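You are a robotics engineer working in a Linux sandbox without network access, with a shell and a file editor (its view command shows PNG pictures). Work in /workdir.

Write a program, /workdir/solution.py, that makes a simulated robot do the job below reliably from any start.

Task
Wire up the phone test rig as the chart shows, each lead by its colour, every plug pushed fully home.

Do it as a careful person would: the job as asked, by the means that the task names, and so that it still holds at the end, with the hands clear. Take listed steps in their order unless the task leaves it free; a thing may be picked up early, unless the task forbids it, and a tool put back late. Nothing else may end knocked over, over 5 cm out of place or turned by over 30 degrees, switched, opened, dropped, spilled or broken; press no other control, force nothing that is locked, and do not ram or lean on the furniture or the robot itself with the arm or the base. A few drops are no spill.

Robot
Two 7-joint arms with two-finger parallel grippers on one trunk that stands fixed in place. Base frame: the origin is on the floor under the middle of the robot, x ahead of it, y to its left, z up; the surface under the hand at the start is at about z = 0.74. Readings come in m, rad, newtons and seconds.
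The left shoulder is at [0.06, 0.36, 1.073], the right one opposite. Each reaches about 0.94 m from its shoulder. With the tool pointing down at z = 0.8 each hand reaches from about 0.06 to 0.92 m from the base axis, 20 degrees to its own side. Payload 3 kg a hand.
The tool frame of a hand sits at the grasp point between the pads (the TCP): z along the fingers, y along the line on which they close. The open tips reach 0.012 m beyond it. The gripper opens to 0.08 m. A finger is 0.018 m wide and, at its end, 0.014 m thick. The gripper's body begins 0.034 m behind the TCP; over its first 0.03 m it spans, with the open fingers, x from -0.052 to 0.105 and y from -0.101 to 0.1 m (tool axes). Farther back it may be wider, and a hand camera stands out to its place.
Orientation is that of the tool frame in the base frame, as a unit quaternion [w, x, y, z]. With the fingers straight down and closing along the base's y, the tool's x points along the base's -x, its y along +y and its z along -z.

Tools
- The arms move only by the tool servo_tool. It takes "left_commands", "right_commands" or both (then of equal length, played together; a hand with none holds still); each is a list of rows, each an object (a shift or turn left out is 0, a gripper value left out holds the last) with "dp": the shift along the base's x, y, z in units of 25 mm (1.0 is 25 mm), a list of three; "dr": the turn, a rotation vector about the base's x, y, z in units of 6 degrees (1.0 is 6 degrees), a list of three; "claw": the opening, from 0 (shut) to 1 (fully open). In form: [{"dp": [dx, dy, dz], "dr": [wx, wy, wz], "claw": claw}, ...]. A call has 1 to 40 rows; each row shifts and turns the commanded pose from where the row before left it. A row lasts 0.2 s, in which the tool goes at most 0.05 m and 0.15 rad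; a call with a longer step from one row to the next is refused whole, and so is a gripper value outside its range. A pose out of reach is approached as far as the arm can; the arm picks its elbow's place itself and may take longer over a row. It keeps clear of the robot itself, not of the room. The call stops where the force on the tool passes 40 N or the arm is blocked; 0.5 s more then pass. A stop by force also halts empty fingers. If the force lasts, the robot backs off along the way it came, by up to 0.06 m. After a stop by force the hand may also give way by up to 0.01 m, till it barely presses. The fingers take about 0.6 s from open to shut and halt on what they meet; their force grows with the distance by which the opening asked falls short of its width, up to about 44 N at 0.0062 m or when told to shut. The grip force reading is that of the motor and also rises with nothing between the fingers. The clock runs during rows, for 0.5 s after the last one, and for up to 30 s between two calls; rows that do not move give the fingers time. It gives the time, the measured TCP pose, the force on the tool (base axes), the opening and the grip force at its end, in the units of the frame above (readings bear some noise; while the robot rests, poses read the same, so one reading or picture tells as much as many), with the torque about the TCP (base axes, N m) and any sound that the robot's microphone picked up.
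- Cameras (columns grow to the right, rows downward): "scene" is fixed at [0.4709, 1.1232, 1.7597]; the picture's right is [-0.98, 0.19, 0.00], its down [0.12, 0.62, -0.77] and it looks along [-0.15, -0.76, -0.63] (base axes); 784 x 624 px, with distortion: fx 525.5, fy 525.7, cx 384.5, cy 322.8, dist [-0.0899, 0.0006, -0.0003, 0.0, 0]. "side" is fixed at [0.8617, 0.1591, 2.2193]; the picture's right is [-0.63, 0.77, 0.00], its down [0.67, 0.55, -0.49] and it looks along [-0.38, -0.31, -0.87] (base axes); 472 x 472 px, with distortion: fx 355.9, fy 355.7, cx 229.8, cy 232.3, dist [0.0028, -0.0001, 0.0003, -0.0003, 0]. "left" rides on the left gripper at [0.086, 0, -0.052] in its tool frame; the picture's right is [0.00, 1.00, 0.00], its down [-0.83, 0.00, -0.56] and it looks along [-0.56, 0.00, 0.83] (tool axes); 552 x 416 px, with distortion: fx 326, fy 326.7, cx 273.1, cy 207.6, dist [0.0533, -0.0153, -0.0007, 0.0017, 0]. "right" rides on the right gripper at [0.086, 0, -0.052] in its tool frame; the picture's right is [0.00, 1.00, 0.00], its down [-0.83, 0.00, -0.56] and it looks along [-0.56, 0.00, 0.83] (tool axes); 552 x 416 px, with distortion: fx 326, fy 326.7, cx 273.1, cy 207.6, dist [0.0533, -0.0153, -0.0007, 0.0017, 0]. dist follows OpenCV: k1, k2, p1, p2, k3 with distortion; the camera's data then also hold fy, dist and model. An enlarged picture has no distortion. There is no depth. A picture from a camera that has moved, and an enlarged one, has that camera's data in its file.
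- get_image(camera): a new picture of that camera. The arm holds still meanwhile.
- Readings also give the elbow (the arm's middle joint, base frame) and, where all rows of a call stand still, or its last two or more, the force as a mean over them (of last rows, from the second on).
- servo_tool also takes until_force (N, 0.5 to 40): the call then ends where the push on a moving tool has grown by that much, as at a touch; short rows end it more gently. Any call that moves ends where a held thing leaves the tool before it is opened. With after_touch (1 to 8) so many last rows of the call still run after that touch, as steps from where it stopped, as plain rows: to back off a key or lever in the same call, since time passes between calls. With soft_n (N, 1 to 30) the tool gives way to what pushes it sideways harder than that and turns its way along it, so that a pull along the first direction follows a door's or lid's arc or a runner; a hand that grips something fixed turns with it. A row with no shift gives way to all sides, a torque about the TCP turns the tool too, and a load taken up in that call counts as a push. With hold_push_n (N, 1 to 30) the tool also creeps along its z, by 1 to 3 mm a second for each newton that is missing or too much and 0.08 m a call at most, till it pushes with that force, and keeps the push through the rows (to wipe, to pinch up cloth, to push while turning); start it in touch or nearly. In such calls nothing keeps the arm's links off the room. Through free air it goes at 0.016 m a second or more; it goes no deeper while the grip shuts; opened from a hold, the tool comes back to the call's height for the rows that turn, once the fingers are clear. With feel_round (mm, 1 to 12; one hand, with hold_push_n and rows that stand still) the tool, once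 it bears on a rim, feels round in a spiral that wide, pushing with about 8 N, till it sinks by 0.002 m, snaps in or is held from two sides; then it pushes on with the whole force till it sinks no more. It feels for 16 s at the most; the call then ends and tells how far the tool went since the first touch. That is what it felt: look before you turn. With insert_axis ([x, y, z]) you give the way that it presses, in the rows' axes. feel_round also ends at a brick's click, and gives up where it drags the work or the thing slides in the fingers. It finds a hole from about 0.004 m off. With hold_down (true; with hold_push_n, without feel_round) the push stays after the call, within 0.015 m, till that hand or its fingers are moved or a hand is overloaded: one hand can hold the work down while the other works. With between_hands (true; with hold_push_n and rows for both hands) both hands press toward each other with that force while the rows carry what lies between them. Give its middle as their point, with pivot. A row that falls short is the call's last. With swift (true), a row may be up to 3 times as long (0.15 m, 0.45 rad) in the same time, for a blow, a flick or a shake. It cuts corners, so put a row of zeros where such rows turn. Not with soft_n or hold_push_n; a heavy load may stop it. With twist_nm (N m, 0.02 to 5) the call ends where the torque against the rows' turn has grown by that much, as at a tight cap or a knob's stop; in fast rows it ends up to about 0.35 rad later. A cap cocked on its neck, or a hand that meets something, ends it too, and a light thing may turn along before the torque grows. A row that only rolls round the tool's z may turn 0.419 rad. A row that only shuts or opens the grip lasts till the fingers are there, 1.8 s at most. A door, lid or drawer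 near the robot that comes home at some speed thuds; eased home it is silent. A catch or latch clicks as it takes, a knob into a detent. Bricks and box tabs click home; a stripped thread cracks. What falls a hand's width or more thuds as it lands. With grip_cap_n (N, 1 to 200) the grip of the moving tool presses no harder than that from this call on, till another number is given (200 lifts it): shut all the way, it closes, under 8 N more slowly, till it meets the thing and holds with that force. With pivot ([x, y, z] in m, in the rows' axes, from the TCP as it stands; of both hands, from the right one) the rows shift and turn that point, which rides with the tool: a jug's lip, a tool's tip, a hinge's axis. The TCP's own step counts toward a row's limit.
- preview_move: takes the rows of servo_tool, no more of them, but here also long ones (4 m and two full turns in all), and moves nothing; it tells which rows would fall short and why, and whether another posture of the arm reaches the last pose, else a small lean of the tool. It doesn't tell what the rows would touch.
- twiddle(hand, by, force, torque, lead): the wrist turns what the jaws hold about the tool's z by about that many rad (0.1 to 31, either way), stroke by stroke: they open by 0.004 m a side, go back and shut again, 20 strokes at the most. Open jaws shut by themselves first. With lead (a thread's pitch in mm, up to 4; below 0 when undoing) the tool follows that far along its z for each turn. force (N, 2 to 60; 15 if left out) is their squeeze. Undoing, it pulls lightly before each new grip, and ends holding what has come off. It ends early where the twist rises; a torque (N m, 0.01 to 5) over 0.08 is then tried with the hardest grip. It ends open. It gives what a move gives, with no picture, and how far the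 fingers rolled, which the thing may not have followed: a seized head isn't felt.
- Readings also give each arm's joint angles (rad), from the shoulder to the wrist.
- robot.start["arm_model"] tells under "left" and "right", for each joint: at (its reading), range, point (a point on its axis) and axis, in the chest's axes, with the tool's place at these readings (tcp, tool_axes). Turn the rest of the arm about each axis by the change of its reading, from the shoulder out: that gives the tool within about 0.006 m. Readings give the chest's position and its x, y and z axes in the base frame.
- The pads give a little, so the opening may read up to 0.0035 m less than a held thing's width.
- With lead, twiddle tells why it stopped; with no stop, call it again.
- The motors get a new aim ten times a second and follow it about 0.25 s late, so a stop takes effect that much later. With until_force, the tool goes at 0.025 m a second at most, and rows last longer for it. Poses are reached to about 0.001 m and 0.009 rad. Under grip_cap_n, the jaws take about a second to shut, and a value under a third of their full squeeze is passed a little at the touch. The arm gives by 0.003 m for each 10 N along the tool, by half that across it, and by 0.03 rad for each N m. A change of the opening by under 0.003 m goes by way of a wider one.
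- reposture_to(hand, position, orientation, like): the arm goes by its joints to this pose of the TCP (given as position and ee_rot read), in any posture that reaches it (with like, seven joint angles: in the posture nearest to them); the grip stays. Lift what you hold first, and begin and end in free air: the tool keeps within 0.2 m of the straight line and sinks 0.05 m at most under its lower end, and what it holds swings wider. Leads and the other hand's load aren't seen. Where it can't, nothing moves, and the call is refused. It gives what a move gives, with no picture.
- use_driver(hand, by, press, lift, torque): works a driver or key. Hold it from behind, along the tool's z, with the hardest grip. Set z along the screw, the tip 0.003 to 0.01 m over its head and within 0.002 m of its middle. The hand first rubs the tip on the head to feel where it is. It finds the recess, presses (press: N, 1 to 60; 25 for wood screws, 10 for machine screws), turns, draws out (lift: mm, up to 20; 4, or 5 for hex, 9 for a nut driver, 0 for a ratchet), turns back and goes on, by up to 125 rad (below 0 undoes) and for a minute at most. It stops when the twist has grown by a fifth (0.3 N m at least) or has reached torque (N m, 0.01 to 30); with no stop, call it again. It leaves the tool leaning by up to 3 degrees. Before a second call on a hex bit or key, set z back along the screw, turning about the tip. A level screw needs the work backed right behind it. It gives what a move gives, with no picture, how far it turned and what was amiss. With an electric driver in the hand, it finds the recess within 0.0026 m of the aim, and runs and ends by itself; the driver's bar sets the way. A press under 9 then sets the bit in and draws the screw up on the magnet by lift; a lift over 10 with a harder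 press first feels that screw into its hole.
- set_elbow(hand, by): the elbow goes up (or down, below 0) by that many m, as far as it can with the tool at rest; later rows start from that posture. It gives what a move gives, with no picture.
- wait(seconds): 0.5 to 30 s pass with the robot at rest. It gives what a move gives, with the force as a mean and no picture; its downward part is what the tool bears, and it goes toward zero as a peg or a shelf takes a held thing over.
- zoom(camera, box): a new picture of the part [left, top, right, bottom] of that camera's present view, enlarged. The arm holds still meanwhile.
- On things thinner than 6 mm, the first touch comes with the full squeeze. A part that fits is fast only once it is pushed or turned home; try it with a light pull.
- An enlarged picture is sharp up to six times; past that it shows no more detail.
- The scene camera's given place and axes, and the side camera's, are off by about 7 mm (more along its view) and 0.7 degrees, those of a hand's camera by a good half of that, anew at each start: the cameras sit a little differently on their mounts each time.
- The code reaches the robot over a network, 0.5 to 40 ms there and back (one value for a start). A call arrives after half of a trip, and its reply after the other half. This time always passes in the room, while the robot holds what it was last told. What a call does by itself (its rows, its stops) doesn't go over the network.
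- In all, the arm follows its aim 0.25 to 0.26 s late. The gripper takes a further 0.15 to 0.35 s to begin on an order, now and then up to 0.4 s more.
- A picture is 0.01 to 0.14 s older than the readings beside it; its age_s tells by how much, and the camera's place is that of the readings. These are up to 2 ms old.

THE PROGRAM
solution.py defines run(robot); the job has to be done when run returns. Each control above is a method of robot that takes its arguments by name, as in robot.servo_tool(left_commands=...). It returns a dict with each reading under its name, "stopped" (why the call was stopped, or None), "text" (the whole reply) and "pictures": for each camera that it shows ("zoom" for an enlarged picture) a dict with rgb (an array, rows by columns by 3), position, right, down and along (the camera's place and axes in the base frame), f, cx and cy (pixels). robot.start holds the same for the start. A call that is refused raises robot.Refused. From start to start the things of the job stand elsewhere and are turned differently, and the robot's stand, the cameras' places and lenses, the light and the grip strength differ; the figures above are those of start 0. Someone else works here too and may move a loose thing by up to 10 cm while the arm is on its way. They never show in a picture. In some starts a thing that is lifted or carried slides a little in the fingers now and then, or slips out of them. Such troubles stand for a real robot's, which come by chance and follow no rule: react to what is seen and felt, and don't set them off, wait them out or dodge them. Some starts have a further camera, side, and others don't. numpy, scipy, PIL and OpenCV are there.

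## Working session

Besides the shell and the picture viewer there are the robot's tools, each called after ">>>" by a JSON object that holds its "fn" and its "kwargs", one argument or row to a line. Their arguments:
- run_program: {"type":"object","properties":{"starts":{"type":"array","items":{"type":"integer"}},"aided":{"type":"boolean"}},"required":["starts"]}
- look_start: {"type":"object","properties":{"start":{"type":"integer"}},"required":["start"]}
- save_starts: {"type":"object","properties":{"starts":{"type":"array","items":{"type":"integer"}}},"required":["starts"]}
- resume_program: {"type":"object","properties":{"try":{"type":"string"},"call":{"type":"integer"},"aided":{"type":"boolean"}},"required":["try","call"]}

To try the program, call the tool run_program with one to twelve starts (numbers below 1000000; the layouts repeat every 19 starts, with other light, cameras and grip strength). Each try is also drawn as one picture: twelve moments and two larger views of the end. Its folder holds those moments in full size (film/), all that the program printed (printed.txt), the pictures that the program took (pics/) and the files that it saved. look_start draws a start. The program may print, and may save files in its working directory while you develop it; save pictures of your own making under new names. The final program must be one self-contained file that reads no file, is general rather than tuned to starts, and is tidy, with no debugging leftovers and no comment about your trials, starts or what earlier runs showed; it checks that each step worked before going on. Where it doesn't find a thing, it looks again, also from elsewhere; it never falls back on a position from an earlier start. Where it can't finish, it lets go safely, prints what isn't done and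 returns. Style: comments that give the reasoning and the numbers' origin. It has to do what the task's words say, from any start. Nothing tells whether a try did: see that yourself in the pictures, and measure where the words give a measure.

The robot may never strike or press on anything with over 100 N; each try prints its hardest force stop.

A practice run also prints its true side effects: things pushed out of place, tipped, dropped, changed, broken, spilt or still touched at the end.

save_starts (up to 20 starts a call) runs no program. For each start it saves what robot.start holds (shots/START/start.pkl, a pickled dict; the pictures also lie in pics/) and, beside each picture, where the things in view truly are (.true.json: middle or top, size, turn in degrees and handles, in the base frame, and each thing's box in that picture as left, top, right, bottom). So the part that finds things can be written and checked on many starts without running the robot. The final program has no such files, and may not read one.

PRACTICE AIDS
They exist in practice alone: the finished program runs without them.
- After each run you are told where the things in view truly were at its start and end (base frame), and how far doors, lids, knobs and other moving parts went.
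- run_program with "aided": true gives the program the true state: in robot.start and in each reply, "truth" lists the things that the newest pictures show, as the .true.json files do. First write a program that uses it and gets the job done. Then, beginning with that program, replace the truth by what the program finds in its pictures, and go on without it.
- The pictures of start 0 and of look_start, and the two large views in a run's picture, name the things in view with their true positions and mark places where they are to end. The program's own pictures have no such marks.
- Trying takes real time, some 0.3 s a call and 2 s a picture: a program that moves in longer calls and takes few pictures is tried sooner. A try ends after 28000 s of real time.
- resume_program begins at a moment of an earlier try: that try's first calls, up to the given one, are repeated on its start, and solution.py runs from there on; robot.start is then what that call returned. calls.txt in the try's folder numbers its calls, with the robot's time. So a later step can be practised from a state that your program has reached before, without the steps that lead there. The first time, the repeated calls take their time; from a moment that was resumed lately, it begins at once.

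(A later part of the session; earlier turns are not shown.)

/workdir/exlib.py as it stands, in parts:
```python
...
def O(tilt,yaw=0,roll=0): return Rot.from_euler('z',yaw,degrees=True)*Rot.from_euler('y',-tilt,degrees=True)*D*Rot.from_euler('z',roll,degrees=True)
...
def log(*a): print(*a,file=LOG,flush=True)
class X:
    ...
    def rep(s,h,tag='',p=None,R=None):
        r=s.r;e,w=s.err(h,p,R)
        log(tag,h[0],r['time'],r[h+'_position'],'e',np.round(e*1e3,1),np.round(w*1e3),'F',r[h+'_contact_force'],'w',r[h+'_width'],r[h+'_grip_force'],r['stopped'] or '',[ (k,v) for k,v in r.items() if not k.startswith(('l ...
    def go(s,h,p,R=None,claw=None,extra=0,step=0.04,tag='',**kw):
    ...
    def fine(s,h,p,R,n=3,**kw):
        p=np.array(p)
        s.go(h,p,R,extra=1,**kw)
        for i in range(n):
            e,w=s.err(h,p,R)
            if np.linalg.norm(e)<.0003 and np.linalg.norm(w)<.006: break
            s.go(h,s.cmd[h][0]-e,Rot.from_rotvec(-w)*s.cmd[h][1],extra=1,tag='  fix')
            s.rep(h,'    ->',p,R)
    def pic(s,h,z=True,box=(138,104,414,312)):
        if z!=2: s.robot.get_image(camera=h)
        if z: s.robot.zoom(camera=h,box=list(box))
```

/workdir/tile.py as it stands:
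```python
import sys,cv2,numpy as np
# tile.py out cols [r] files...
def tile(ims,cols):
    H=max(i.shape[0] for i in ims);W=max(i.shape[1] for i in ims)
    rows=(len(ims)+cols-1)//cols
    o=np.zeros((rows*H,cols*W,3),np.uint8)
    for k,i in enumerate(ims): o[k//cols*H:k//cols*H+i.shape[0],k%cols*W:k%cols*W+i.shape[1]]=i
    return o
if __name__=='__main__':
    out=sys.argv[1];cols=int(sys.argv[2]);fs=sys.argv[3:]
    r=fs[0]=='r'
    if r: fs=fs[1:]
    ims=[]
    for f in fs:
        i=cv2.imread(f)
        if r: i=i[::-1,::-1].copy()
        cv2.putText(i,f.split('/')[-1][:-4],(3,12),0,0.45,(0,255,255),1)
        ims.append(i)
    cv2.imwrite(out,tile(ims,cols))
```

View /workdir/v/a.png

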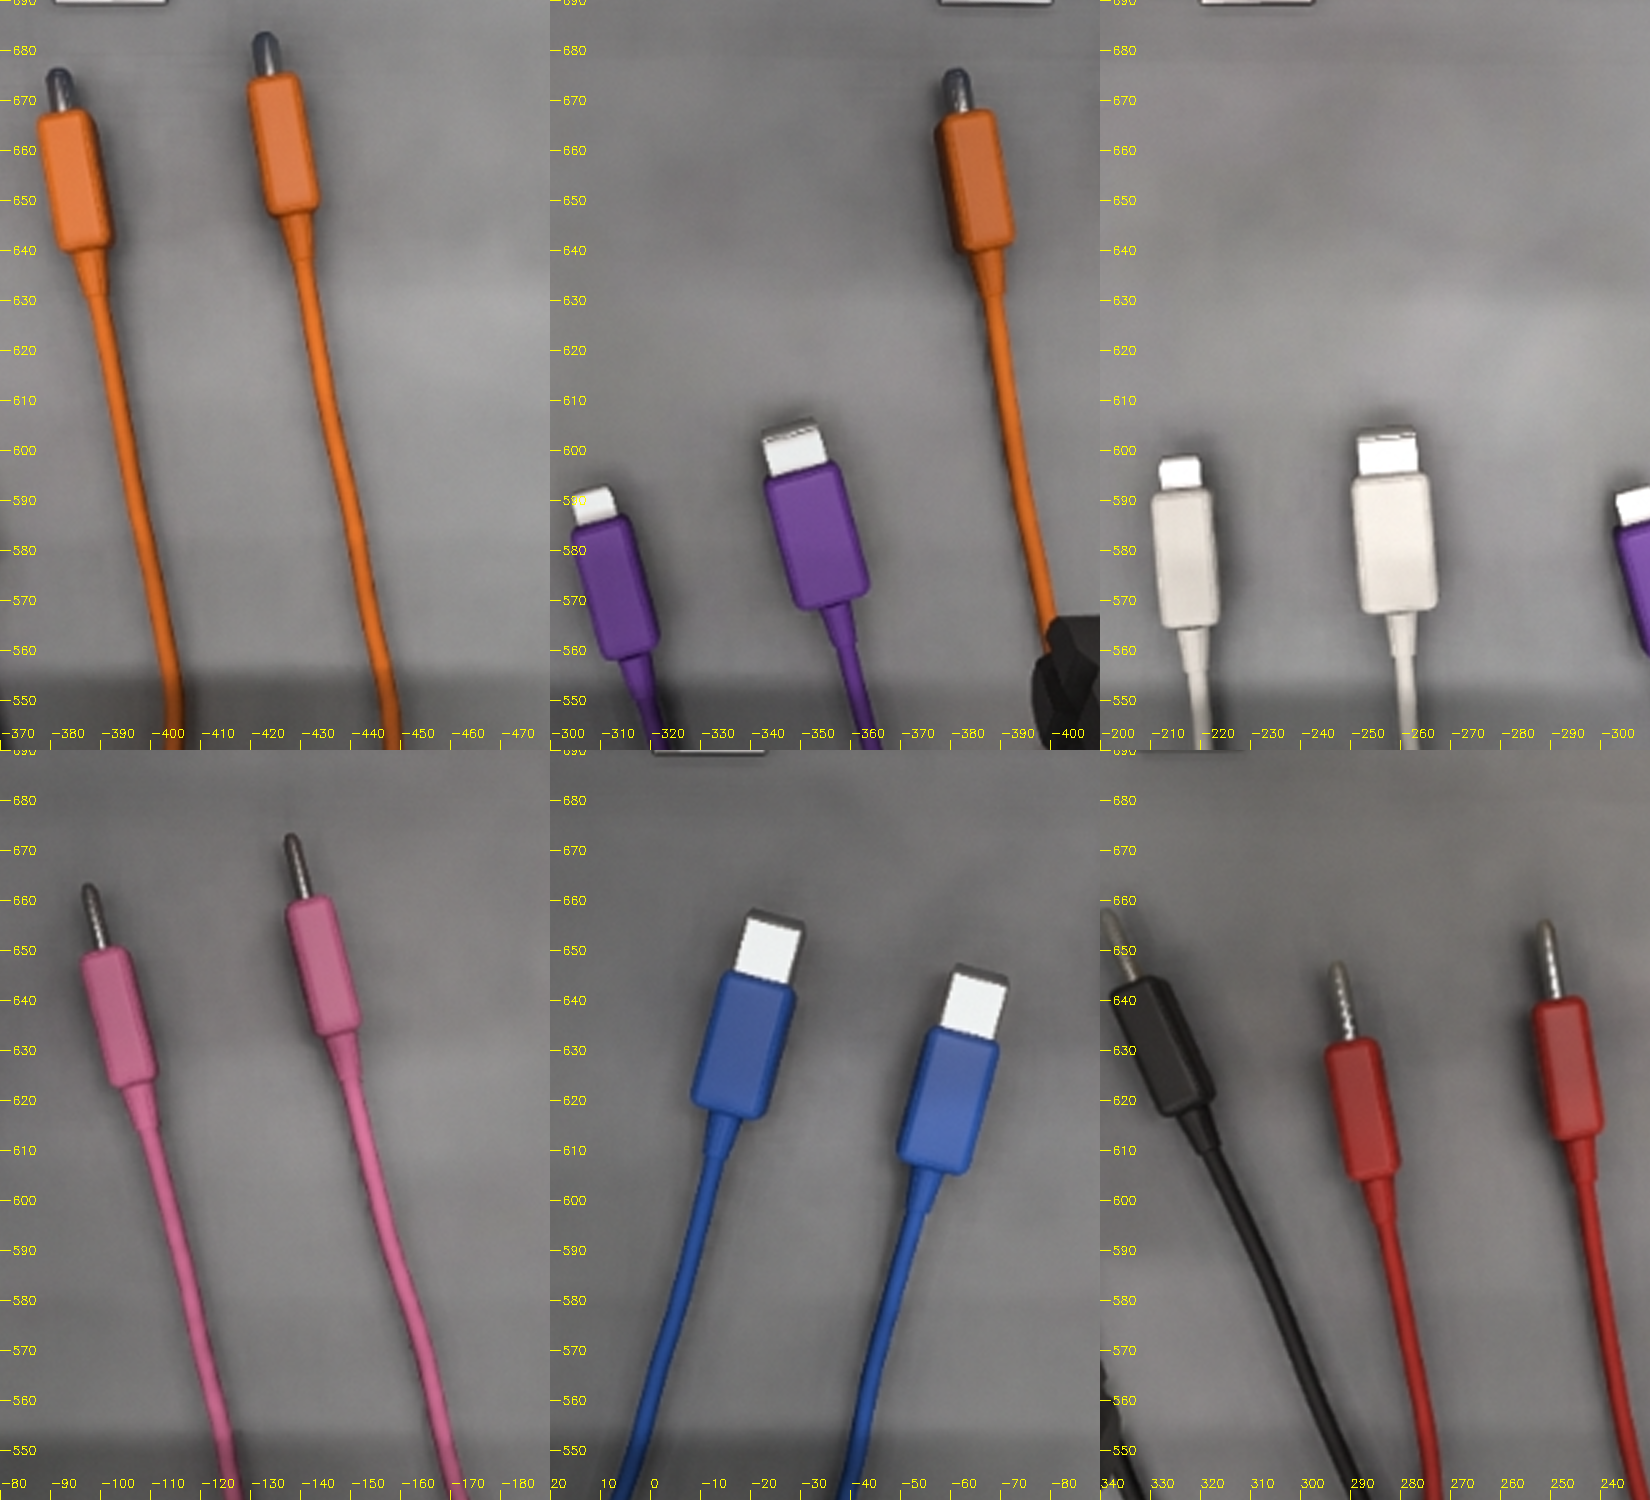

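View /workdir/v/b.png

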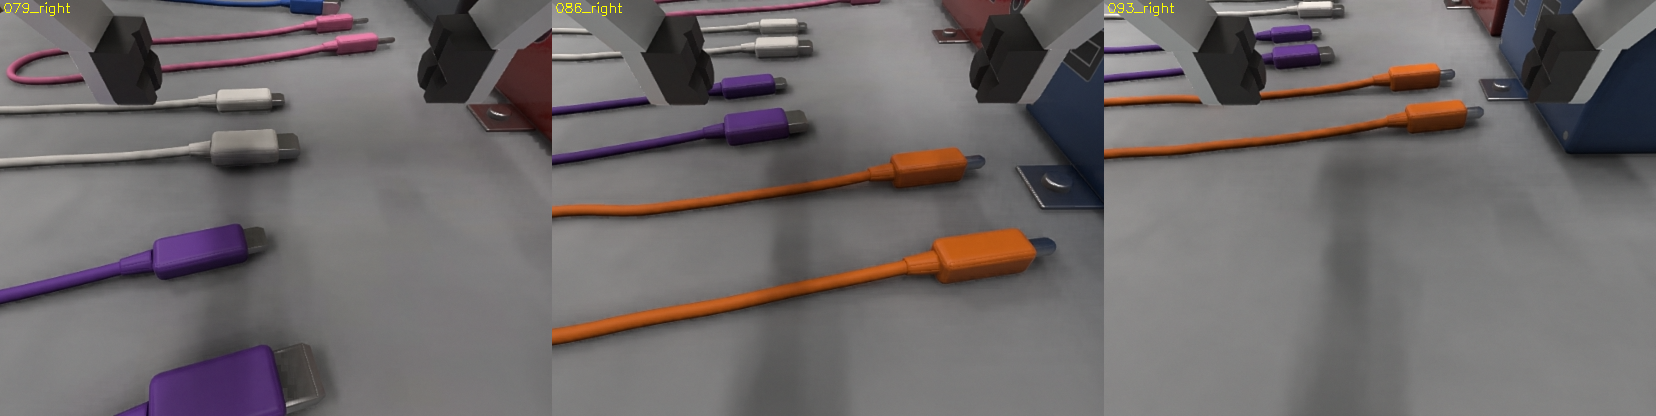

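```bash
cd /workdir; cat exlib.py > solution.py; cat >> solution.py <<'E'
def run(robot):
    x=X(robot); h='left'
    x.go('left',[0.6,0.25,0.95],O(0,0,90))
    x.go('left',[0.6,0.25,0.92],O(0,0,179))
    def one(c,yaw,sy,dy=0,mode=0):
        a=np.radians(yaw); u=np.array([np.cos(a),np.sin(a),0])
        g=np.array([*c,0.755])-0.003*u
        x.go(h,g+[0,0,0.03],O(15,yaw,180),claw=0.33)
        x.fine(h,g+[0,0,0.012],O(15,yaw,180),n=1); x.pic(h,0)
        x.go(h,g,step=0.003,extra=1,tag='down')
        x.go(h,x.cmd[h][0],claw=0,extra=3,tag='shut'); x.pic(h)
        dz=x.r[h+'_position'][2]-0.7455
        x.go(h,g+[0,0,0.035],step=0.01,extra=1,tag='lift')
        p=np.array([0.7123-0.017-0.016-0.02,sy+dy,0.775+dz])
        x.go(h,p,O(15,0,180),step=0.02,extra=2); x.pic(h)
        p[0]+=0.017
        x.fine(h,p,O(15,0,180),n=2,step=0.005)
        if mode==0:
          for i in range(16):
            x.go(h,x.cmd[h][0]+[0.002,0,0],extra=2,tag='push')
            if x.r[h+'_contact_force'][0]<-22 or x.r['stopped']: break
        else:
            x.r=robot.servo_tool(left_commands=[{}]*3,hold_push_n=20,feel_round=4,insert_axis=[1,0,0]); x.rep(h,'feel'); log(x.r['text'])
            x.cmd[h]=(np.array(x.r[h+'_position']),x.cmd[h][1])
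        robot.zoom(camera='scene',box=[150,370,250,450])
        for i in range(12):
            x.go(h,x.cmd[h][0]-[0.001,0,0],extra=2,tag='pull')
            if x.r[h+'_contact_force'][0]>2.5 or x.r['stopped']: break
        x.go(h,x.cmd[h][0]+[0.001,0,0],claw=0.3,extra=3,tag='open')
        x.go(h,x.cmd[h][0]+[-0.02,0,0.04],step=0.01,extra=1)
        x.go(h,x.cmd[h][0]+[-0.04,0,0.02],step=0.02,extra=1); x.pic(h)
        robot.zoom(camera='scene',box=[150,370,250,450])
    one([0.6176,0.2883],11,0.3057)
    one([0.6255,0.2475],9,0.2328,0.002,1)
E
```

```text
(no output)
```

>>> {"fn": "run_program", "kwargs": {
  "starts": [0]
}}

```text
start 0: the program ran to its end; ended at 98 s after 83 calls; force stops 1, the hardest at 40 N; side effects: none; picture: runs/005_start0/film.png
truly, at the start (base frame, m): black test lead middle [0.514, 0.303, 0.743]; black plug middle [0.621, 0.37, 0.745], turned -66.0 degrees; black plug middle [0.633, 0.329, 0.745], turned -66.0 degrees; red test lead middle [0.504, 0.247, 0.744]; red plug middle [0.621, 0.289, 0.745], turned -79.0 degrees; red plug middle [0.629, 0.248, 0.745], turned -81.0 degrees; yellow test lead middle [0.53, 0.177, 0.743]; yellow plug middle [0.653, 0.183, 0.745], turned -101.0 degrees; yellow plug middle [0.651, 0.155, 0.746], turned -89.0 degrees; green test lead middle [0.538, 0.156, 0.745]; green plug middle [0.649, 0.099, 0.745], turned -124.0 degrees; green plug middle [0.623, 0.067, 0.745], turned -123.0 degrees; blue test lead middle [0.51, -0.008, 0.742]; blue plug middle [0.633, -0.019, 0.746], turned -105.0 degrees; blue plug middle [0.622, -0.059, 0.746], turned -105.0 degrees; pink test lead middle [0.526, -0.152, 0.742]
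truly, at the end (base frame, m): black test lead middle [0.518, 0.31, 0.744]; black plug middle [0.622, 0.37, 0.745], turned -67.0 degrees; black plug middle [0.643, 0.335, 0.746], turned -75.0 degrees; red test lead middle [0.571, 0.278, 0.75]; red plug middle [0.703, 0.306, 0.776], turned -90.0 degrees; red plug middle [0.68, 0.236, 0.745], turned -92.0 degrees; yellow test lead middle [0.53, 0.177, 0.743]; yellow plug middle [0.653, 0.183, 0.745], turned -101.0 degrees; yellow plug middle [0.651, 0.155, 0.746], turned -89.0 degrees; green test lead middle [0.538, 0.156, 0.745]; green plug middle [0.649, 0.099, 0.745], turned -124.0 degrees; green plug middle [0.623, 0.067, 0.745], turned -123.0 degrees; blue test lead middle [0.51, -0.008, 0.742]; blue plug middle [0.633, -0.019, 0.746], turned -105.0 degrees; blue plug middle [0.622, -0.059, 0.746], turned -105.0 degrees; pink test lead middle [0.526, -0.152, 0.742]
```

```bash
cd /workdir; ls runs/005* runs/005*/pics | grep -v json | tr '\n' ' '; grep -v -e fix -e '^right' -e '^chest' runs/005*/log.txt | cut -c1-250
```

```text
runs/005_start0: calls.txt film film.png log.txt pics printed.txt solution.py  runs/005_start0/pics: 000_left.png 000_right.png 000_scene.png 000_side.png 007_left.png 011_left.png 012_zoom.png 015_left.png 016_zoom.png 039_zoom.png 055_left.png 056_zoom.png 057_zoom.png 062_left.png 065_left.png 066_zoom.png 070_left.png 071_zoom.png 077_zoom.png 096_left.png 097_zoom.png 098_zoom.png  l 3.4 [0.6004, 0.2509, 0.9504] e [0.4 0.9 0.4] [-0.  3. -0.] F [0.1, 0.3, 0.5] w 0.0798 0.1  
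 l 6.6 [0.6008, 0.2494, 0.9199] e [ 0.8 -0.6 -0.1] [-0.  2. -3.] F [-0.3, 0.1, -0.8] w 0.0798 0.1  
 l 8.1 [0.6155, 0.2866, 0.7856] e [ 0.8 -1.1  0.6] [-1.  2. -2.] F [0.1, -0.3, 0.0] w 0.0264 0.0  
 l 9.0 [0.6153, 0.287, 0.7665] e [ 0.6 -0.7 -0.5] [-1.  2. -2.] F [-0.7, 0.5, -0.2] w 0.0264 0.2  
    -> l 10.0 [0.6144, 0.2882, 0.7663] e [-0.3  0.5 -0.7] [-1.  2. -2.] F [0.1, -0.2, 0.1] w 0.0264 0.0  
down l 11.8 [0.6154, 0.2878, 0.7544] e [ 0.7  0.1 -0.6] [-2.  4. -4.] F [0.5, 0.2, -0.1] w 0.0264 0.1  
shut l 13.6 [0.6154, 0.2878, 0.7544] e [ 0.7  0.1 -0.6] [-2.  4. -4.] F [-1.1, 0.2, -0.7] w 0.01 43.8  
lift l 15.2 [0.6155, 0.2884, 0.7895] e [ 0.8  0.7 -0.5] [-2.  4. -4.] F [-0.1, 1.4, -0.7] w 0.01 44.3  
 l 16.8 [0.6617, 0.3076, 0.785] e [2.4 1.9 1.1] [2. 3. 0.] F [-0.2, 0.1, -0.8] w 0.01 43.8  
 l 18.6 [0.6787, 0.3057, 0.7852] e [2.4 0.  1.3] [2. 3. 0.] F [0.5, -1.1, -0.6] w 0.01 43.8  
    -> l 19.5 [0.6766, 0.3068, 0.7831] e [ 0.3  1.1 -0.8] [ 0. -5. -0.] F [0.0, 0.7, 0.7] w 0.01 43.5  
    -> l 20.5 [0.6765, 0.3047, 0.7837] e [ 0.2 -1.  -0.2] [2. 3. 0.] F [0.7, -0.5, -0.5] w 0.01 44.3  
push l 21.6 [0.6785, 0.3043, 0.7838] e [ 2.9 -0.3  0.4] [4. 1. 1.] F [0.2, 0.4, 0.1] w 0.01 44.0  
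push l 22.8 [0.6801, 0.3048, 0.7842] e [2.5 0.2 0.8] [4. 1. 1.] F [-0.4, -0.2, -0.1] w 0.01 44.2  
push l 23.9 [0.6809, 0.3048, 0.7841] e [1.3 0.2 0.7] [4. 1. 1.] F [-1.0, -0.2, -0.2] w 0.01 44.1  
push l 25.1 [0.6824, 0.3048, 0.7841] e [0.8 0.2 0.7] [4. 1. 2.] F [-2.7, 1.0, 0.0] w 0.01 43.9  
push l 26.2 [0.6848, 0.3056, 0.7848] e [1.2 1.  1.4] [3. 1. 4.] F [-1.8, 2.1, 0.1] w 0.01 43.9  
push l 27.4 [0.6863, 0.3055, 0.7846] e [0.7 0.9 1.2] [ 5. -1.  5.] F [-2.7, 3.0, 2.7] w 0.01 43.5  
push l 28.6 [0.6876, 0.3057, 0.7847] e [-0.   1.1  1.3] [3. 3. 4.] F [-3.0, 1.8, 0.7] w 0.01 44.1  
push l 29.7 [0.6898, 0.3056, 0.7848] e [0.2 1.  1.4] [ 5. -1.  7.] F [-3.7, 3.5, 2.5] w 0.01 44.2  
push l 30.9 [0.6912, 0.3058, 0.7847] e [-0.4  1.2  1.3] [5. 1. 7.] F [-5.4, 3.0, 3.5] w 0.01 44.5  
push l 32.0 [0.6922, 0.3057, 0.7847] e [-1.4  1.1  1.3] [5. 1. 7.] F [-8.1, 3.1, 3.4] w 0.01 43.6  
push l 33.2 [0.6953, 0.3055, 0.7848] e [-0.3  0.9  1.4] [3. 1. 4.] F [-8.9, 3.0, 3.6] w 0.01 44.2  
push l 34.3 [0.697, 0.3056, 0.7847] e [-0.6  1.   1.3] [5. 1. 7.] F [-9.5, 4.3, 4.5] w 0.01 43.9  [('heard', 'snap')]
push l 35.5 [0.697, 0.3056, 0.7847] e [-2.6  1.   1.3] [5. 1. 5.] F [-14.9, 4.6, 7.3] w 0.01 44.2  
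push l 36.6 [0.6971, 0.3057, 0.7848] e [-4.5  1.1  1.4] [6. 5. 3.] F [-20.7, 2.7, 9.1] w 0.01 43.8  
push l 37.8 [0.6971, 0.3057, 0.7848] e [-6.5  1.1  1.4] [6. 7. 3.] F [-27.8, 3.0, 10.2] w 0.01 44.2  
pull l 39.0 [0.6971, 0.3057, 0.7848] e [-5.5  1.1  1.4] [6. 5. 3.] F [-24.2, 2.2, 8.9] w 0.01 44.6  
pull l 40.2 [0.6971, 0.3057, 0.7847] e [-4.5  1.1  1.3] [6. 5. 3.] F [-23.9, 2.0, 8.7] w 0.01 43.4  
pull l 41.3 [0.6971, 0.3057, 0.7847] e [-3.5  1.1  1.3] [6. 5. 3.] F [-16.9, 2.0, 5.5] w 0.01 43.5  
pull l 42.5 [0.6971, 0.3056, 0.7847] e [-2.5  1.   1.3] [5. 3. 5.] F [-14.0, 4.3, 4.4] w 0.01 44.2  
pull l 43.6 [0.6971, 0.3056, 0.7847] e [-1.5  1.   1.3] [5. 3. 5.] F [-10.0, 3.8, 3.4] w 0.01 43.8  
pull l 44.8 [0.6971, 0.3057, 0.7847] e [-0.5  1.1  1.3] [3. 1. 4.] F [-8.1, 3.4, 3.5] w 0.01 43.9  
pull l 45.9 [0.697, 0.3057, 0.7846] e [0.4 1.1 1.2] [4. 1. 2.] F [-4.5, 3.5, 1.8] w 0.01 43.9  
pull l 47.1 [0.697, 0.3057, 0.7846] e [1.4 1.1 1.2] [ 4. -1.  2.] F [-1.8, 2.4, 1.0] w 0.01 44.3  
pull l 48.2 [0.697, 0.3056, 0.7846] e [2.4 1.  1.2] [ 3. -1.  4.] F [2.9, 3.4, -2.1] w 0.01 44.4  
open l 49.6 [0.6962, 0.3044, 0.7841] e [ 0.6 -0.2  0.7] [ 4. -1. -3.] F [-0.2, -0.3, -0.8] w 0.0238 0.0  
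 l 51.3 [0.6756, 0.3046, 0.8234] e [-0. -0.  0.] [ 4. -1. -3.] F [-0.3, 0.5, -0.5] w 0.0238 0.0  
 l 52.7 [0.6376, 0.3032, 0.8433] e [ 2.  -1.4 -0.1] [ 4. -1. -3.] F [-0.7, -0.5, 0.0] w 0.0238 0.0  
 l 54.7 [0.6248, 0.2489, 0.7822] e [ 2.3  1.9 -2.8] [-1.  2.  4.] F [0.4, 0.6, 0.9] w 0.026 0.1  
 l 55.7 [0.6246, 0.2474, 0.7651] e [ 2.1  0.4 -1.9] [-1.  2.  4.] F [-0.1, -0.4, -1.0] w 0.026 0.1  
    -> l 56.6 [0.6223, 0.2459, 0.7669] e [-0.2 -1.1 -0.1] [ 0.  2. -8.] F [0.2, 0.4, -0.3] w 0.026 0.0  
down l 58.5 [0.6245, 0.2459, 0.7573] e [ 2.  -1.1  2.3] [-5.  2. -4.] F [-2.2, 0.8, 6.9] w 0.026 0.0  
shut l 60.2 [0.6251, 0.245, 0.7574] e [ 2.6 -2.   2.4] [ 0. -4. -5.] F [1.7, -2.6, 6.6] w 0.0002 33.7  
lift l 61.9 [0.6241, 0.2458, 0.7902] e [ 1.6 -1.2  0.2] [ 3.  1. -3.] F [-0.1, -0.8, 0.8] w 0.0002 33.9  
 l 63.2 [0.6604, 0.2319, 0.7861] e [ 1.1 -2.9 -0.8] [ 2.  1. -2.] F [-0.2, -0.4, 0.5] w 0.0002 34.1  
 l 64.9 [0.6778, 0.2344, 0.7858] e [ 1.5 -0.4 -1.1] [ 2.  1. -2.] F [-0.2, -0.2, 0.2] w 0.0002 34.4  
    -> l 65.8 [0.6758, 0.2349, 0.7878] e [-0.5  0.1  0.9] [ 2.  1. -2.] F [0.2, 0.5, 0.1] w 0.0002 34.1  
    -> l 66.8 [0.6761, 0.236, 0.7867] e [-0.2  1.2 -0.2] [ 2.  1. -2.] F [-0.2, 0.2, 0.2] w 0.0002 34.2  
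feel l 79.2 [0.701, 0.2332, 0.7912] e [25.7 -1.9  4.1] [18.  1. -2.] F [-1.5, -0.9, 0.9] w 0.0002 33.7 stopped in row 3 (left hand): the force on the tool passed its limit at 40 N (the readings are from after the stop); the commanded pose is now the 
time: 79.2
left_position: [0.701, 0.2332, 0.7912]
left_ee_rot: [-0.007, 0.991, 0.0, 0.131]
left_contact_force: [-1.5, -0.9, 0.9]
left_mean force: [-6.82, 0.66, 0.23]
left_torque: [0.01, 0.0, -0.02]
left_width: 0.0002
left_grip_force: 33.7
left_joint angles: [0.054, 0.682, 0.117, 1.953, -0.466, 0.279, -2.571]
left_elbow: [0.3205, 0.3344, 1.266]
left joints allow a turn about the tool's z of: [1.396, -5.76]
the left tool went since the first touch: [-0.0001, -0.0025, 0.0052]
stops so far: 1, the hardest at 40 N
stopped in row 3 (left hand): the force on the tool passed its limit at 40 N (the readings are from after the stop); the commanded pose is now the measured one
pull l 80.4 [0.7004, 0.2333, 0.7915] e [0.4 0.1 0.3] [20.  1.  1.] F [0.6, -0.1, -0.7] w 0.0002 34.5  [('stops so far', '1, the hardest at 40 N')]
pull l 81.5 [0.6991, 0.2324, 0.7915] e [ 0.1 -0.8  0.3] [20.  1.  1.] F [0.5, -1.2, 0.4] w 0.0002 34.3  [('stops so far', '1, the hardest at 40 N')]
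pull l 82.7 [0.6978, 0.233, 0.7913] e [-0.2 -0.2  0.1] [20.  1.  1.] F [0.2, 0.3, -0.4] w 0.0002 34.6  [('stops so far', '1, the hardest at 40 N')]
pull l 83.8 [0.6966, 0.2335, 0.791] e [-0.4  0.3 -0.2] [20.  1.  1.] F [0.6, -0.2, -0.2] w 0.0002 33.9  [('stops so far', '1, the hardest at 40 N')]
pull l 85.0 [0.6966, 0.2334, 0.7909] e [ 0.6  0.2 -0.3] [20.  1.  1.] F [-0.2, 0.1, -0.6] w 0.0002 34.3  [('stops so far', '1, the hardest at 40 N')]
pull l 86.2 [0.6951, 0.2327, 0.7919] e [ 0.1 -0.5  0.7] [20.  1.  1.] F [0.1, 0.5, 0.1] w 0.0002 33.8  [('stops so far', '1, the hardest at 40 N')]
pull l 87.3 [0.6944, 0.2339, 0.7911] e [ 0.4  0.7 -0.1] [20.  1.  1.] F [0.3, -0.8, -0.5] w 0.0002 33.5  [('stops so far', '1, the hardest at 40 N')]
pull l 88.5 [0.6933, 0.2331, 0.7911] e [ 0.3 -0.1 -0.1] [20.  1.  1.] F [0.6, -0.3, 0.5] w 0.0002 34.0  [('stops so far', '1, the hardest at 40 N')]
pull l 89.6 [0.6923, 0.2332, 0.7909] e [ 0.3  0.  -0.3] [20.  1.  1.] F [0.2, -0.2, -0.5] w 0.0002 34.7  [('stops so far', '1, the hardest at 40 N')]
pull l 90.8 [0.6913, 0.2334, 0.7911] e [ 0.3  0.2 -0.1] [20.  1.  1.] F [0.0, -0.4, 0.8] w 0.0002 34.2  [('stops so far', '1, the hardest at 40 N')]
pull l 91.9 [0.6903, 0.2337, 0.7912] e [0.3 0.5 0. ] [20.  1.  1.] F [-0.2, -0.8, 0.0] w 0.0002 33.9  [('stops so far', '1, the hardest at 40 N')]
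pull l 93.1 [0.6886, 0.2336, 0.7918] e [-0.4  0.4  0.6] [20.  1.  1.] F [-0.5, -0.3, -0.7] w 0.0002 34.2  [('stops so far', '1, the hardest at 40 N')]
open l 94.4 [0.6895, 0.2335, 0.7918] e [-0.5  0.3  0.6] [20.  1.  1.] F [0.4, 0.0, 0.2] w 0.0239 0.0  [('stops so far', '1, the hardest at 40 N')]
 l 96.2 [0.6696, 0.2347, 0.8325] e [-0.4  1.5  1.3] [20.  1.  1.] F [-0.2, 0.5, -0.4] w 0.0239 0.0  [('stops so far', '1, the hardest at 40 N')]
 l 97.5 [0.629, 0.2339, 0.8529] e [-1.   0.7  1.7] [20.  1.  1.] F [1.1, -0.7, 0.4] w 0.0239 0.1  [('stops so far', '1, the hardest at 40 N')]
```

```bash
cd /workdir; P=runs/005_start0/pics; python3 tile.py v/a.png 3 $P/007_left.png $P/011_left.png $P/015_left.png $P/016_zoom.png $P/055_left.png $P/062_left.png;  python3 tile.py v/b.png 2 $P/039_zoom.png $P/098_zoom.png
```

```text
(no output)
```

View /workdir/v/a.png

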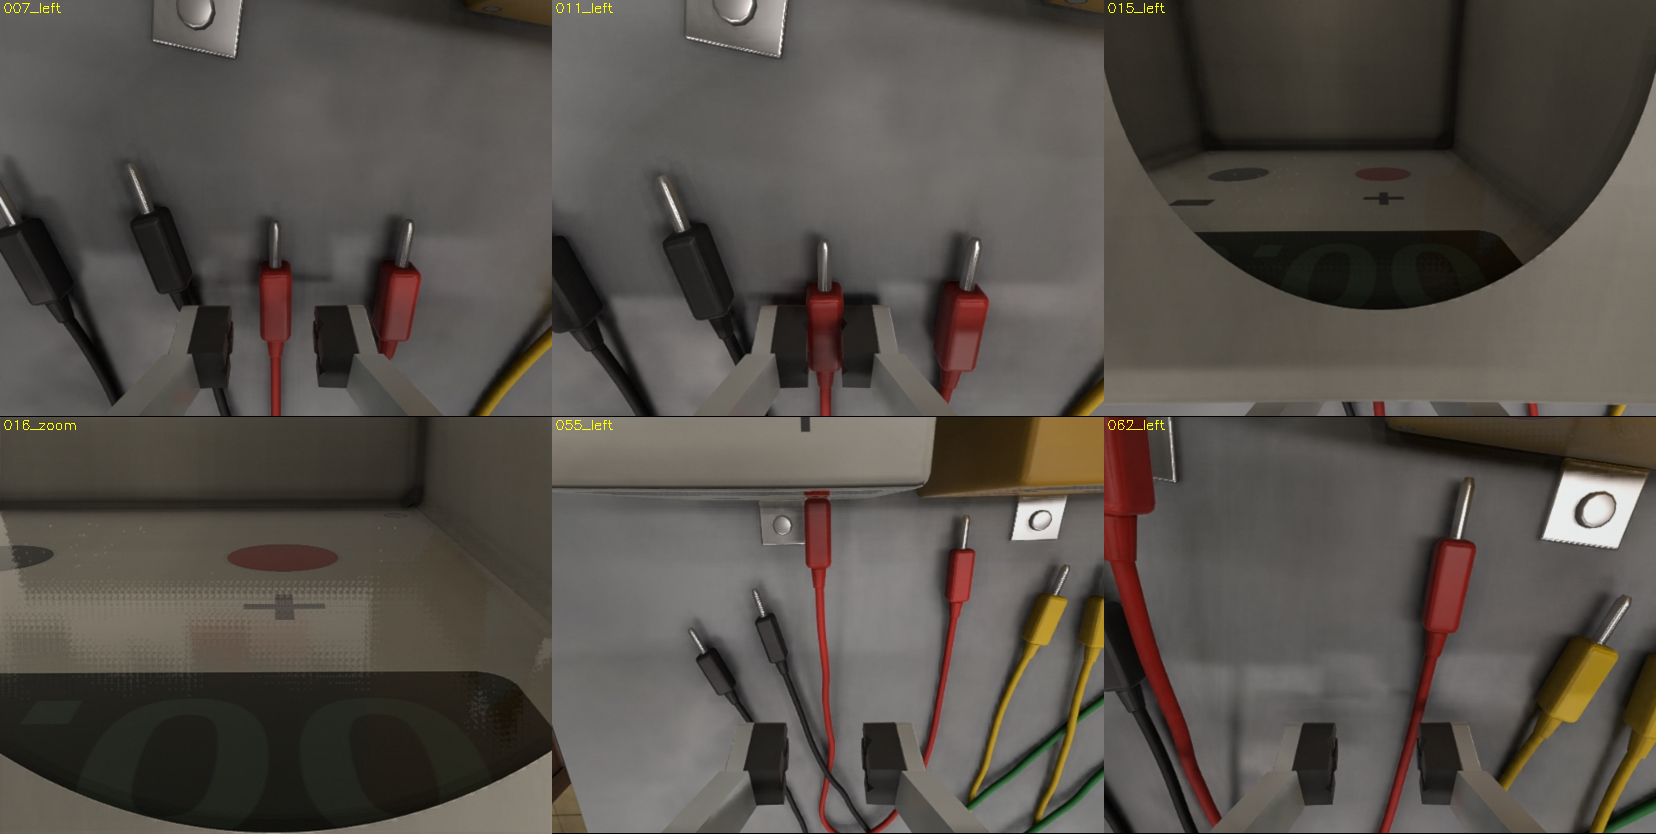

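View /workdir/v/b.png

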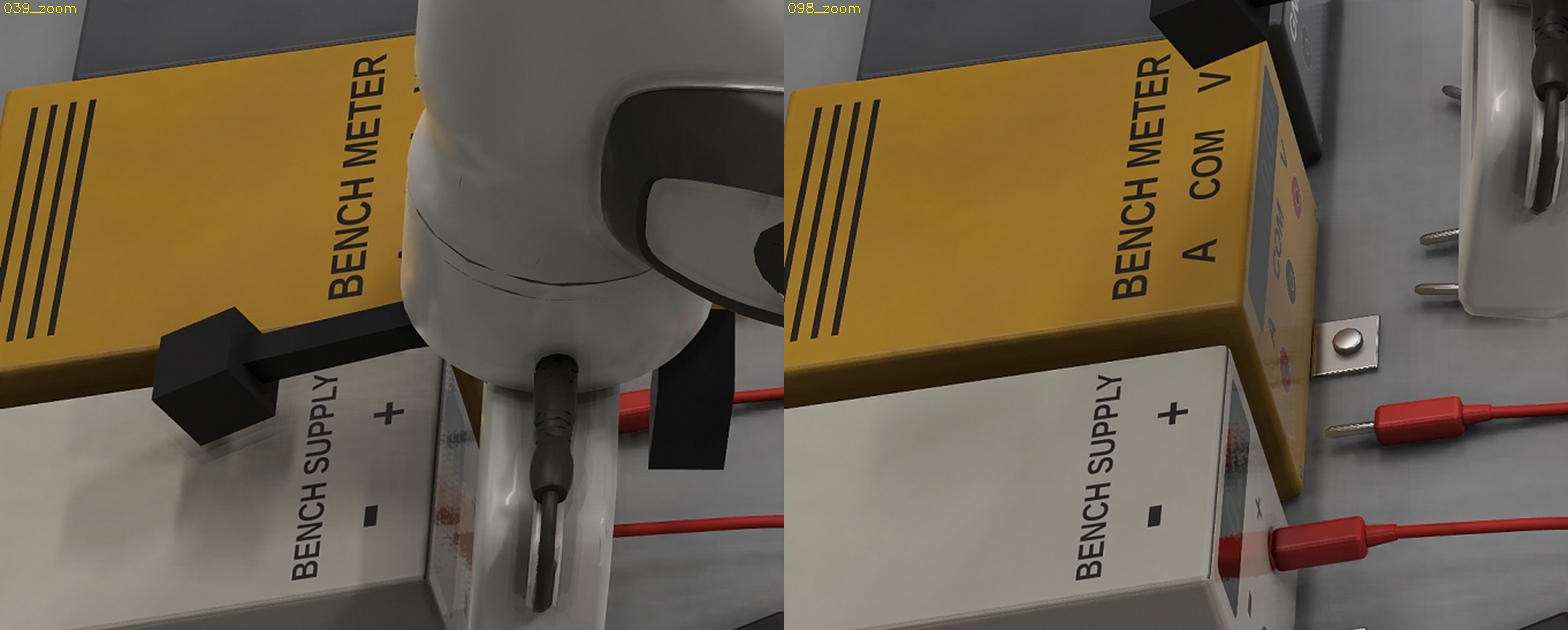

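```bash
cd /workdir; cat >> exlib.py <<'E'
def plugs(r,col):
    T=r['truth']; T=T['things'] if isinstance(T,dict) else T
    lead=[t for t in T if t['name']==col+' test lead'][0]; C=np.array(lead['corners'])
    out=[]
    for t in T:
        if t['name']==col+' plug':
            c=np.array(t['centre']); e=C[np.argmin(np.abs(np.linalg.norm(C-c,axis=1)-0.024))]
            a=np.radians(t['yaw']+90); u=np.array([np.cos(a),np.sin(a),0])
            if u@(c-e)<0: u=-u
            out.append((c-0.003*u,np.degrees(np.arctan2(u[1],u[0])),t['tilt']))
    return sorted(out,key=lambda o:-o[0][1])
E
cat exlib.py > solution.py; cat >> solution.py <<'E'
def run(robot):
    x=X(robot); h='left'
    x.go('right',[0.45,-0.3,1.0],O(0,0,0))
    x.go('left',[0.6,0.25,0.95],O(0,0,90))
    x.go('left',[0.6,0.25,0.92],O(0,0,179))
    def see(col,tag):
        r=robot.zoom(camera='scene',box=[150,300,370,480])
        P=plugs(r,col); log('SEE',tag,col,[(p[0].round(3).tolist(),round(p[1]),p[2]) for p in P]); return P
    def pick(P,t=25):
        c,yaw,_=P
        a=np.radians(yaw); u=np.array([np.cos(a),np.sin(a),0])
        g=np.array([*c[:2],0.7562])-0.003*u
        x.go(h,[*x.cmd[h][0][:2],0.85],claw=0.3)
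        x.go(h,[*g[:2],0.83],O(t,yaw,180))
        x.fine(h,g+[0,0,0.012],O(t,yaw,180),n=1,step=0.015)
        x.go(h,g,step=0.004,extra=1,tag='down')
        x.go(h,x.cmd[h][0],claw=0,extra=2,tag='shut')
        return g
    def drop():
        x.go(h,[*x.cmd[h][0][:2],0.757],step=0.01,extra=1,tag='set')
        x.go(h,x.cmd[h][0],claw=0.3,extra=2,tag='open')
        x.go(h,x.cmd[h][0]+[-0.02,0,0.1])
    P=see('black','0'); g=pick(P[0])
    x.go(h,g+[0,0,0.02],step=.01); x.go(h,g+[-0.02,0.12,0.02],O(25,0,180),step=.02); see('black','held left'); drop(); P=see('black','dropped')
    g=pick(P[0]); x.go(h,g+[0,0,0.15],step=.02); see('black','high')
    x.go(h,[0.62,0.34,0.90],O(25,0,180),step=.02); see('black','high fwd'); drop(); see('black','dropped')
    P=see('green','0'); g=pick(P[1])
    x.go(h,g+[0,0,0.02],step=.01); x.go(h,[0.5,0.0,0.776],O(25,0,180),step=.02); see('green','held back'); drop(); P=see('green','dropped')
    g=pick(P[0])
    x.go(h,g+[0,0,0.03],step=.01); x.go(h,[0.675,0.157,0.786],O(25,0,180),step=.02); see('green','held at socket'); drop(); P=see('green','dropped')
    x.go(h,[0.5,0.35,1.0]); see('yellow','end')
E
```

```text
(no output)
```

>>> {"fn": "run_program", "kwargs": {
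  "starts": [0],
  "aided": true
}}

```text
start 0: the program ran to its end; ended at 80 s after 60 calls; force stops 0; side effects: none; picture: runs/006_start0/film.png
truly, at the start (base frame, m): black test lead middle [0.514, 0.303, 0.743]; black plug middle [0.621, 0.37, 0.745], turned -66.0 degrees; black plug middle [0.633, 0.329, 0.745], turned -66.0 degrees; red test lead middle [0.504, 0.247, 0.744]; red plug middle [0.621, 0.289, 0.745], turned -79.0 degrees; red plug middle [0.629, 0.248, 0.745], turned -81.0 degrees; yellow test lead middle [0.53, 0.177, 0.743]; yellow plug middle [0.653, 0.183, 0.745], turned -101.0 degrees; yellow plug middle [0.651, 0.155, 0.746], turned -89.0 degrees; green test lead middle [0.538, 0.156, 0.745]; green plug middle [0.649, 0.099, 0.745], turned -124.0 degrees; green plug middle [0.623, 0.067, 0.745], turned -123.0 degrees; blue test lead middle [0.51, -0.008, 0.742]; blue plug middle [0.633, -0.019, 0.746], turned -105.0 degrees; blue plug middle [0.622, -0.059, 0.746], turned -105.0 degrees; pink test lead middle [0.526, -0.152, 0.742]
truly, at the end (base frame, m): black test lead middle [0.525, 0.371, 0.745]; black plug middle [0.593, 0.505, 0.731], turned -38.0 degrees; black plug middle [0.661, 0.313, 0.745], turned -96.0 degrees; red test lead middle [0.511, 0.297, 0.743]; red plug middle [0.631, 0.286, 0.745], turned -110.0 degrees; red plug middle [0.627, 0.247, 0.745], turned -98.0 degrees; yellow test lead middle [0.532, 0.182, 0.743]; yellow plug middle [0.653, 0.183, 0.745], turned -101.0 degrees; yellow plug middle [0.655, 0.157, 0.745], turned -101.0 degrees; green test lead middle [0.514, 0.138, 0.746]; green plug middle [0.682, 0.156, 0.757], turned -90.0 degrees; green plug middle [0.502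, -0.01, 0.746], turned -145.0 degrees; blue test lead middle [0.51, -0.005, 0.742]; blue plug middle [0.631, -0.018, 0.746], turned -108.0 degrees; blue plug middle [0.622, -0.059, 0.746], turned -105.0 degrees; pink test lead middle [0.526, -0.152, 0.742]
```

```bash
cd /workdir; grep -e SEE -e shut -e down -e stopped runs/006*/log.txt | cut -c1-150; python3 - <<'E'
from dev import *
ims=[cv2.resize(cv2.imread(f),None,fx=.53,fy=.53,interpolation=cv2.INTER_AREA) for f in sorted(glob.glob('runs/006*/pics/*zoom.png'))]
cv2.imwrite('v/a.png',tile(ims,4))
E
```

```text
SEE 0 black [([0.618, 0.369, 0.745], 24, 90), ([0.63, 0.328, 0.745], 24, 90)]
down l 15.5 [0.616, 0.3677, 0.7559] e [ 0.5  0.1 -0.3] [ 3. -2. -2.] F [-0.4, 0.0, 0.2] w 0.0244 0.1  
shut l 17.1 [0.616, 0.3677, 0.7558] e [ 0.5  0.1 -0.4] [ 3. -2. -2.] F [0.2, -0.1, 0.6] w 0.0098 43.9  
SEE held left black [([0.6, 0.488, 0.765], 1, 90), ([0.659, 0.333, 0.745], 4, 90)]
SEE dropped black [([0.591, 0.503, 0.73], 52, 68), ([0.658, 0.333, 0.745], 4, 90)]
down l 31.5 [0.5898, 0.4993, 0.7556] e [ 0.5 -1.  -0.6] [ 2.  4. -4.] F [0.0, 0.6, 0.4] w 0.0241 0.1  
shut l 33.0 [0.5898, 0.4993, 0.7556] e [ 0.5 -1.  -0.6] [ 2.  4. -4.] F [-0.1, 0.3, -0.3] w 0.0 33.9  
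SEE high black [([0.591, 0.503, 0.73], 52, 68), ([0.658, 0.333, 0.745], 4, 90)]
SEE high fwd black [([0.591, 0.503, 0.73], 52, 68), ([0.658, 0.333, 0.745], 4, 90)]
SEE dropped black [([0.591, 0.503, 0.731], 52, 68), ([0.658, 0.313, 0.745], -6, 90)]
SEE 0 green [([0.647, 0.101, 0.745], -34, 90), ([0.62, 0.069, 0.745], -33, 90)]
down l 53.0 [0.6188, 0.0707, 0.7561] e [ 0.8  0.4 -0.1] [ 1.  2. -1.] F [-0.5, 0.0, 0.0] w 0.0241 0.1  
shut l 54.5 [0.6188, 0.0708, 0.7561] e [ 0.8  0.5 -0.1] [0. 2. 1.] F [0.1, -0.2, 0.4] w 0.0101 44.3  
SEE held back green [([0.648, 0.101, 0.745], -38, 90), ([0.501, 0.001, 0.767], 0, 90)]
SEE dropped green [([0.648, 0.101, 0.745], -35, 90), ([0.501, -0.008, 0.746], -55, 87)]
down l 68.2 [0.6452, 0.1024, 0.7552] e [ 0.1 -0.  -1. ] [ 2.  1. -5.] F [-0.9, 0.4, -0.6] w 0.0241 0.0  
shut l 69.8 [0.6453, 0.1027, 0.7553] e [ 0.2  0.3 -0.9] [2. 1. 3.] F [-0.4, -0.3, -0.2] w 0.0098 44.5  
SEE held at socket green [([0.679, 0.156, 0.775], 0, 90), ([0.501, -0.008, 0.746], -55, 87)]
SEE dropped green [([0.679, 0.156, 0.757], 0, 91), ([0.5, -0.008, 0.746], -55, 87)]
SEE end yellow [([0.65, 0.184, 0.745], -11, 90), ([0.652, 0.158, 0.745], -11, 90)]
```

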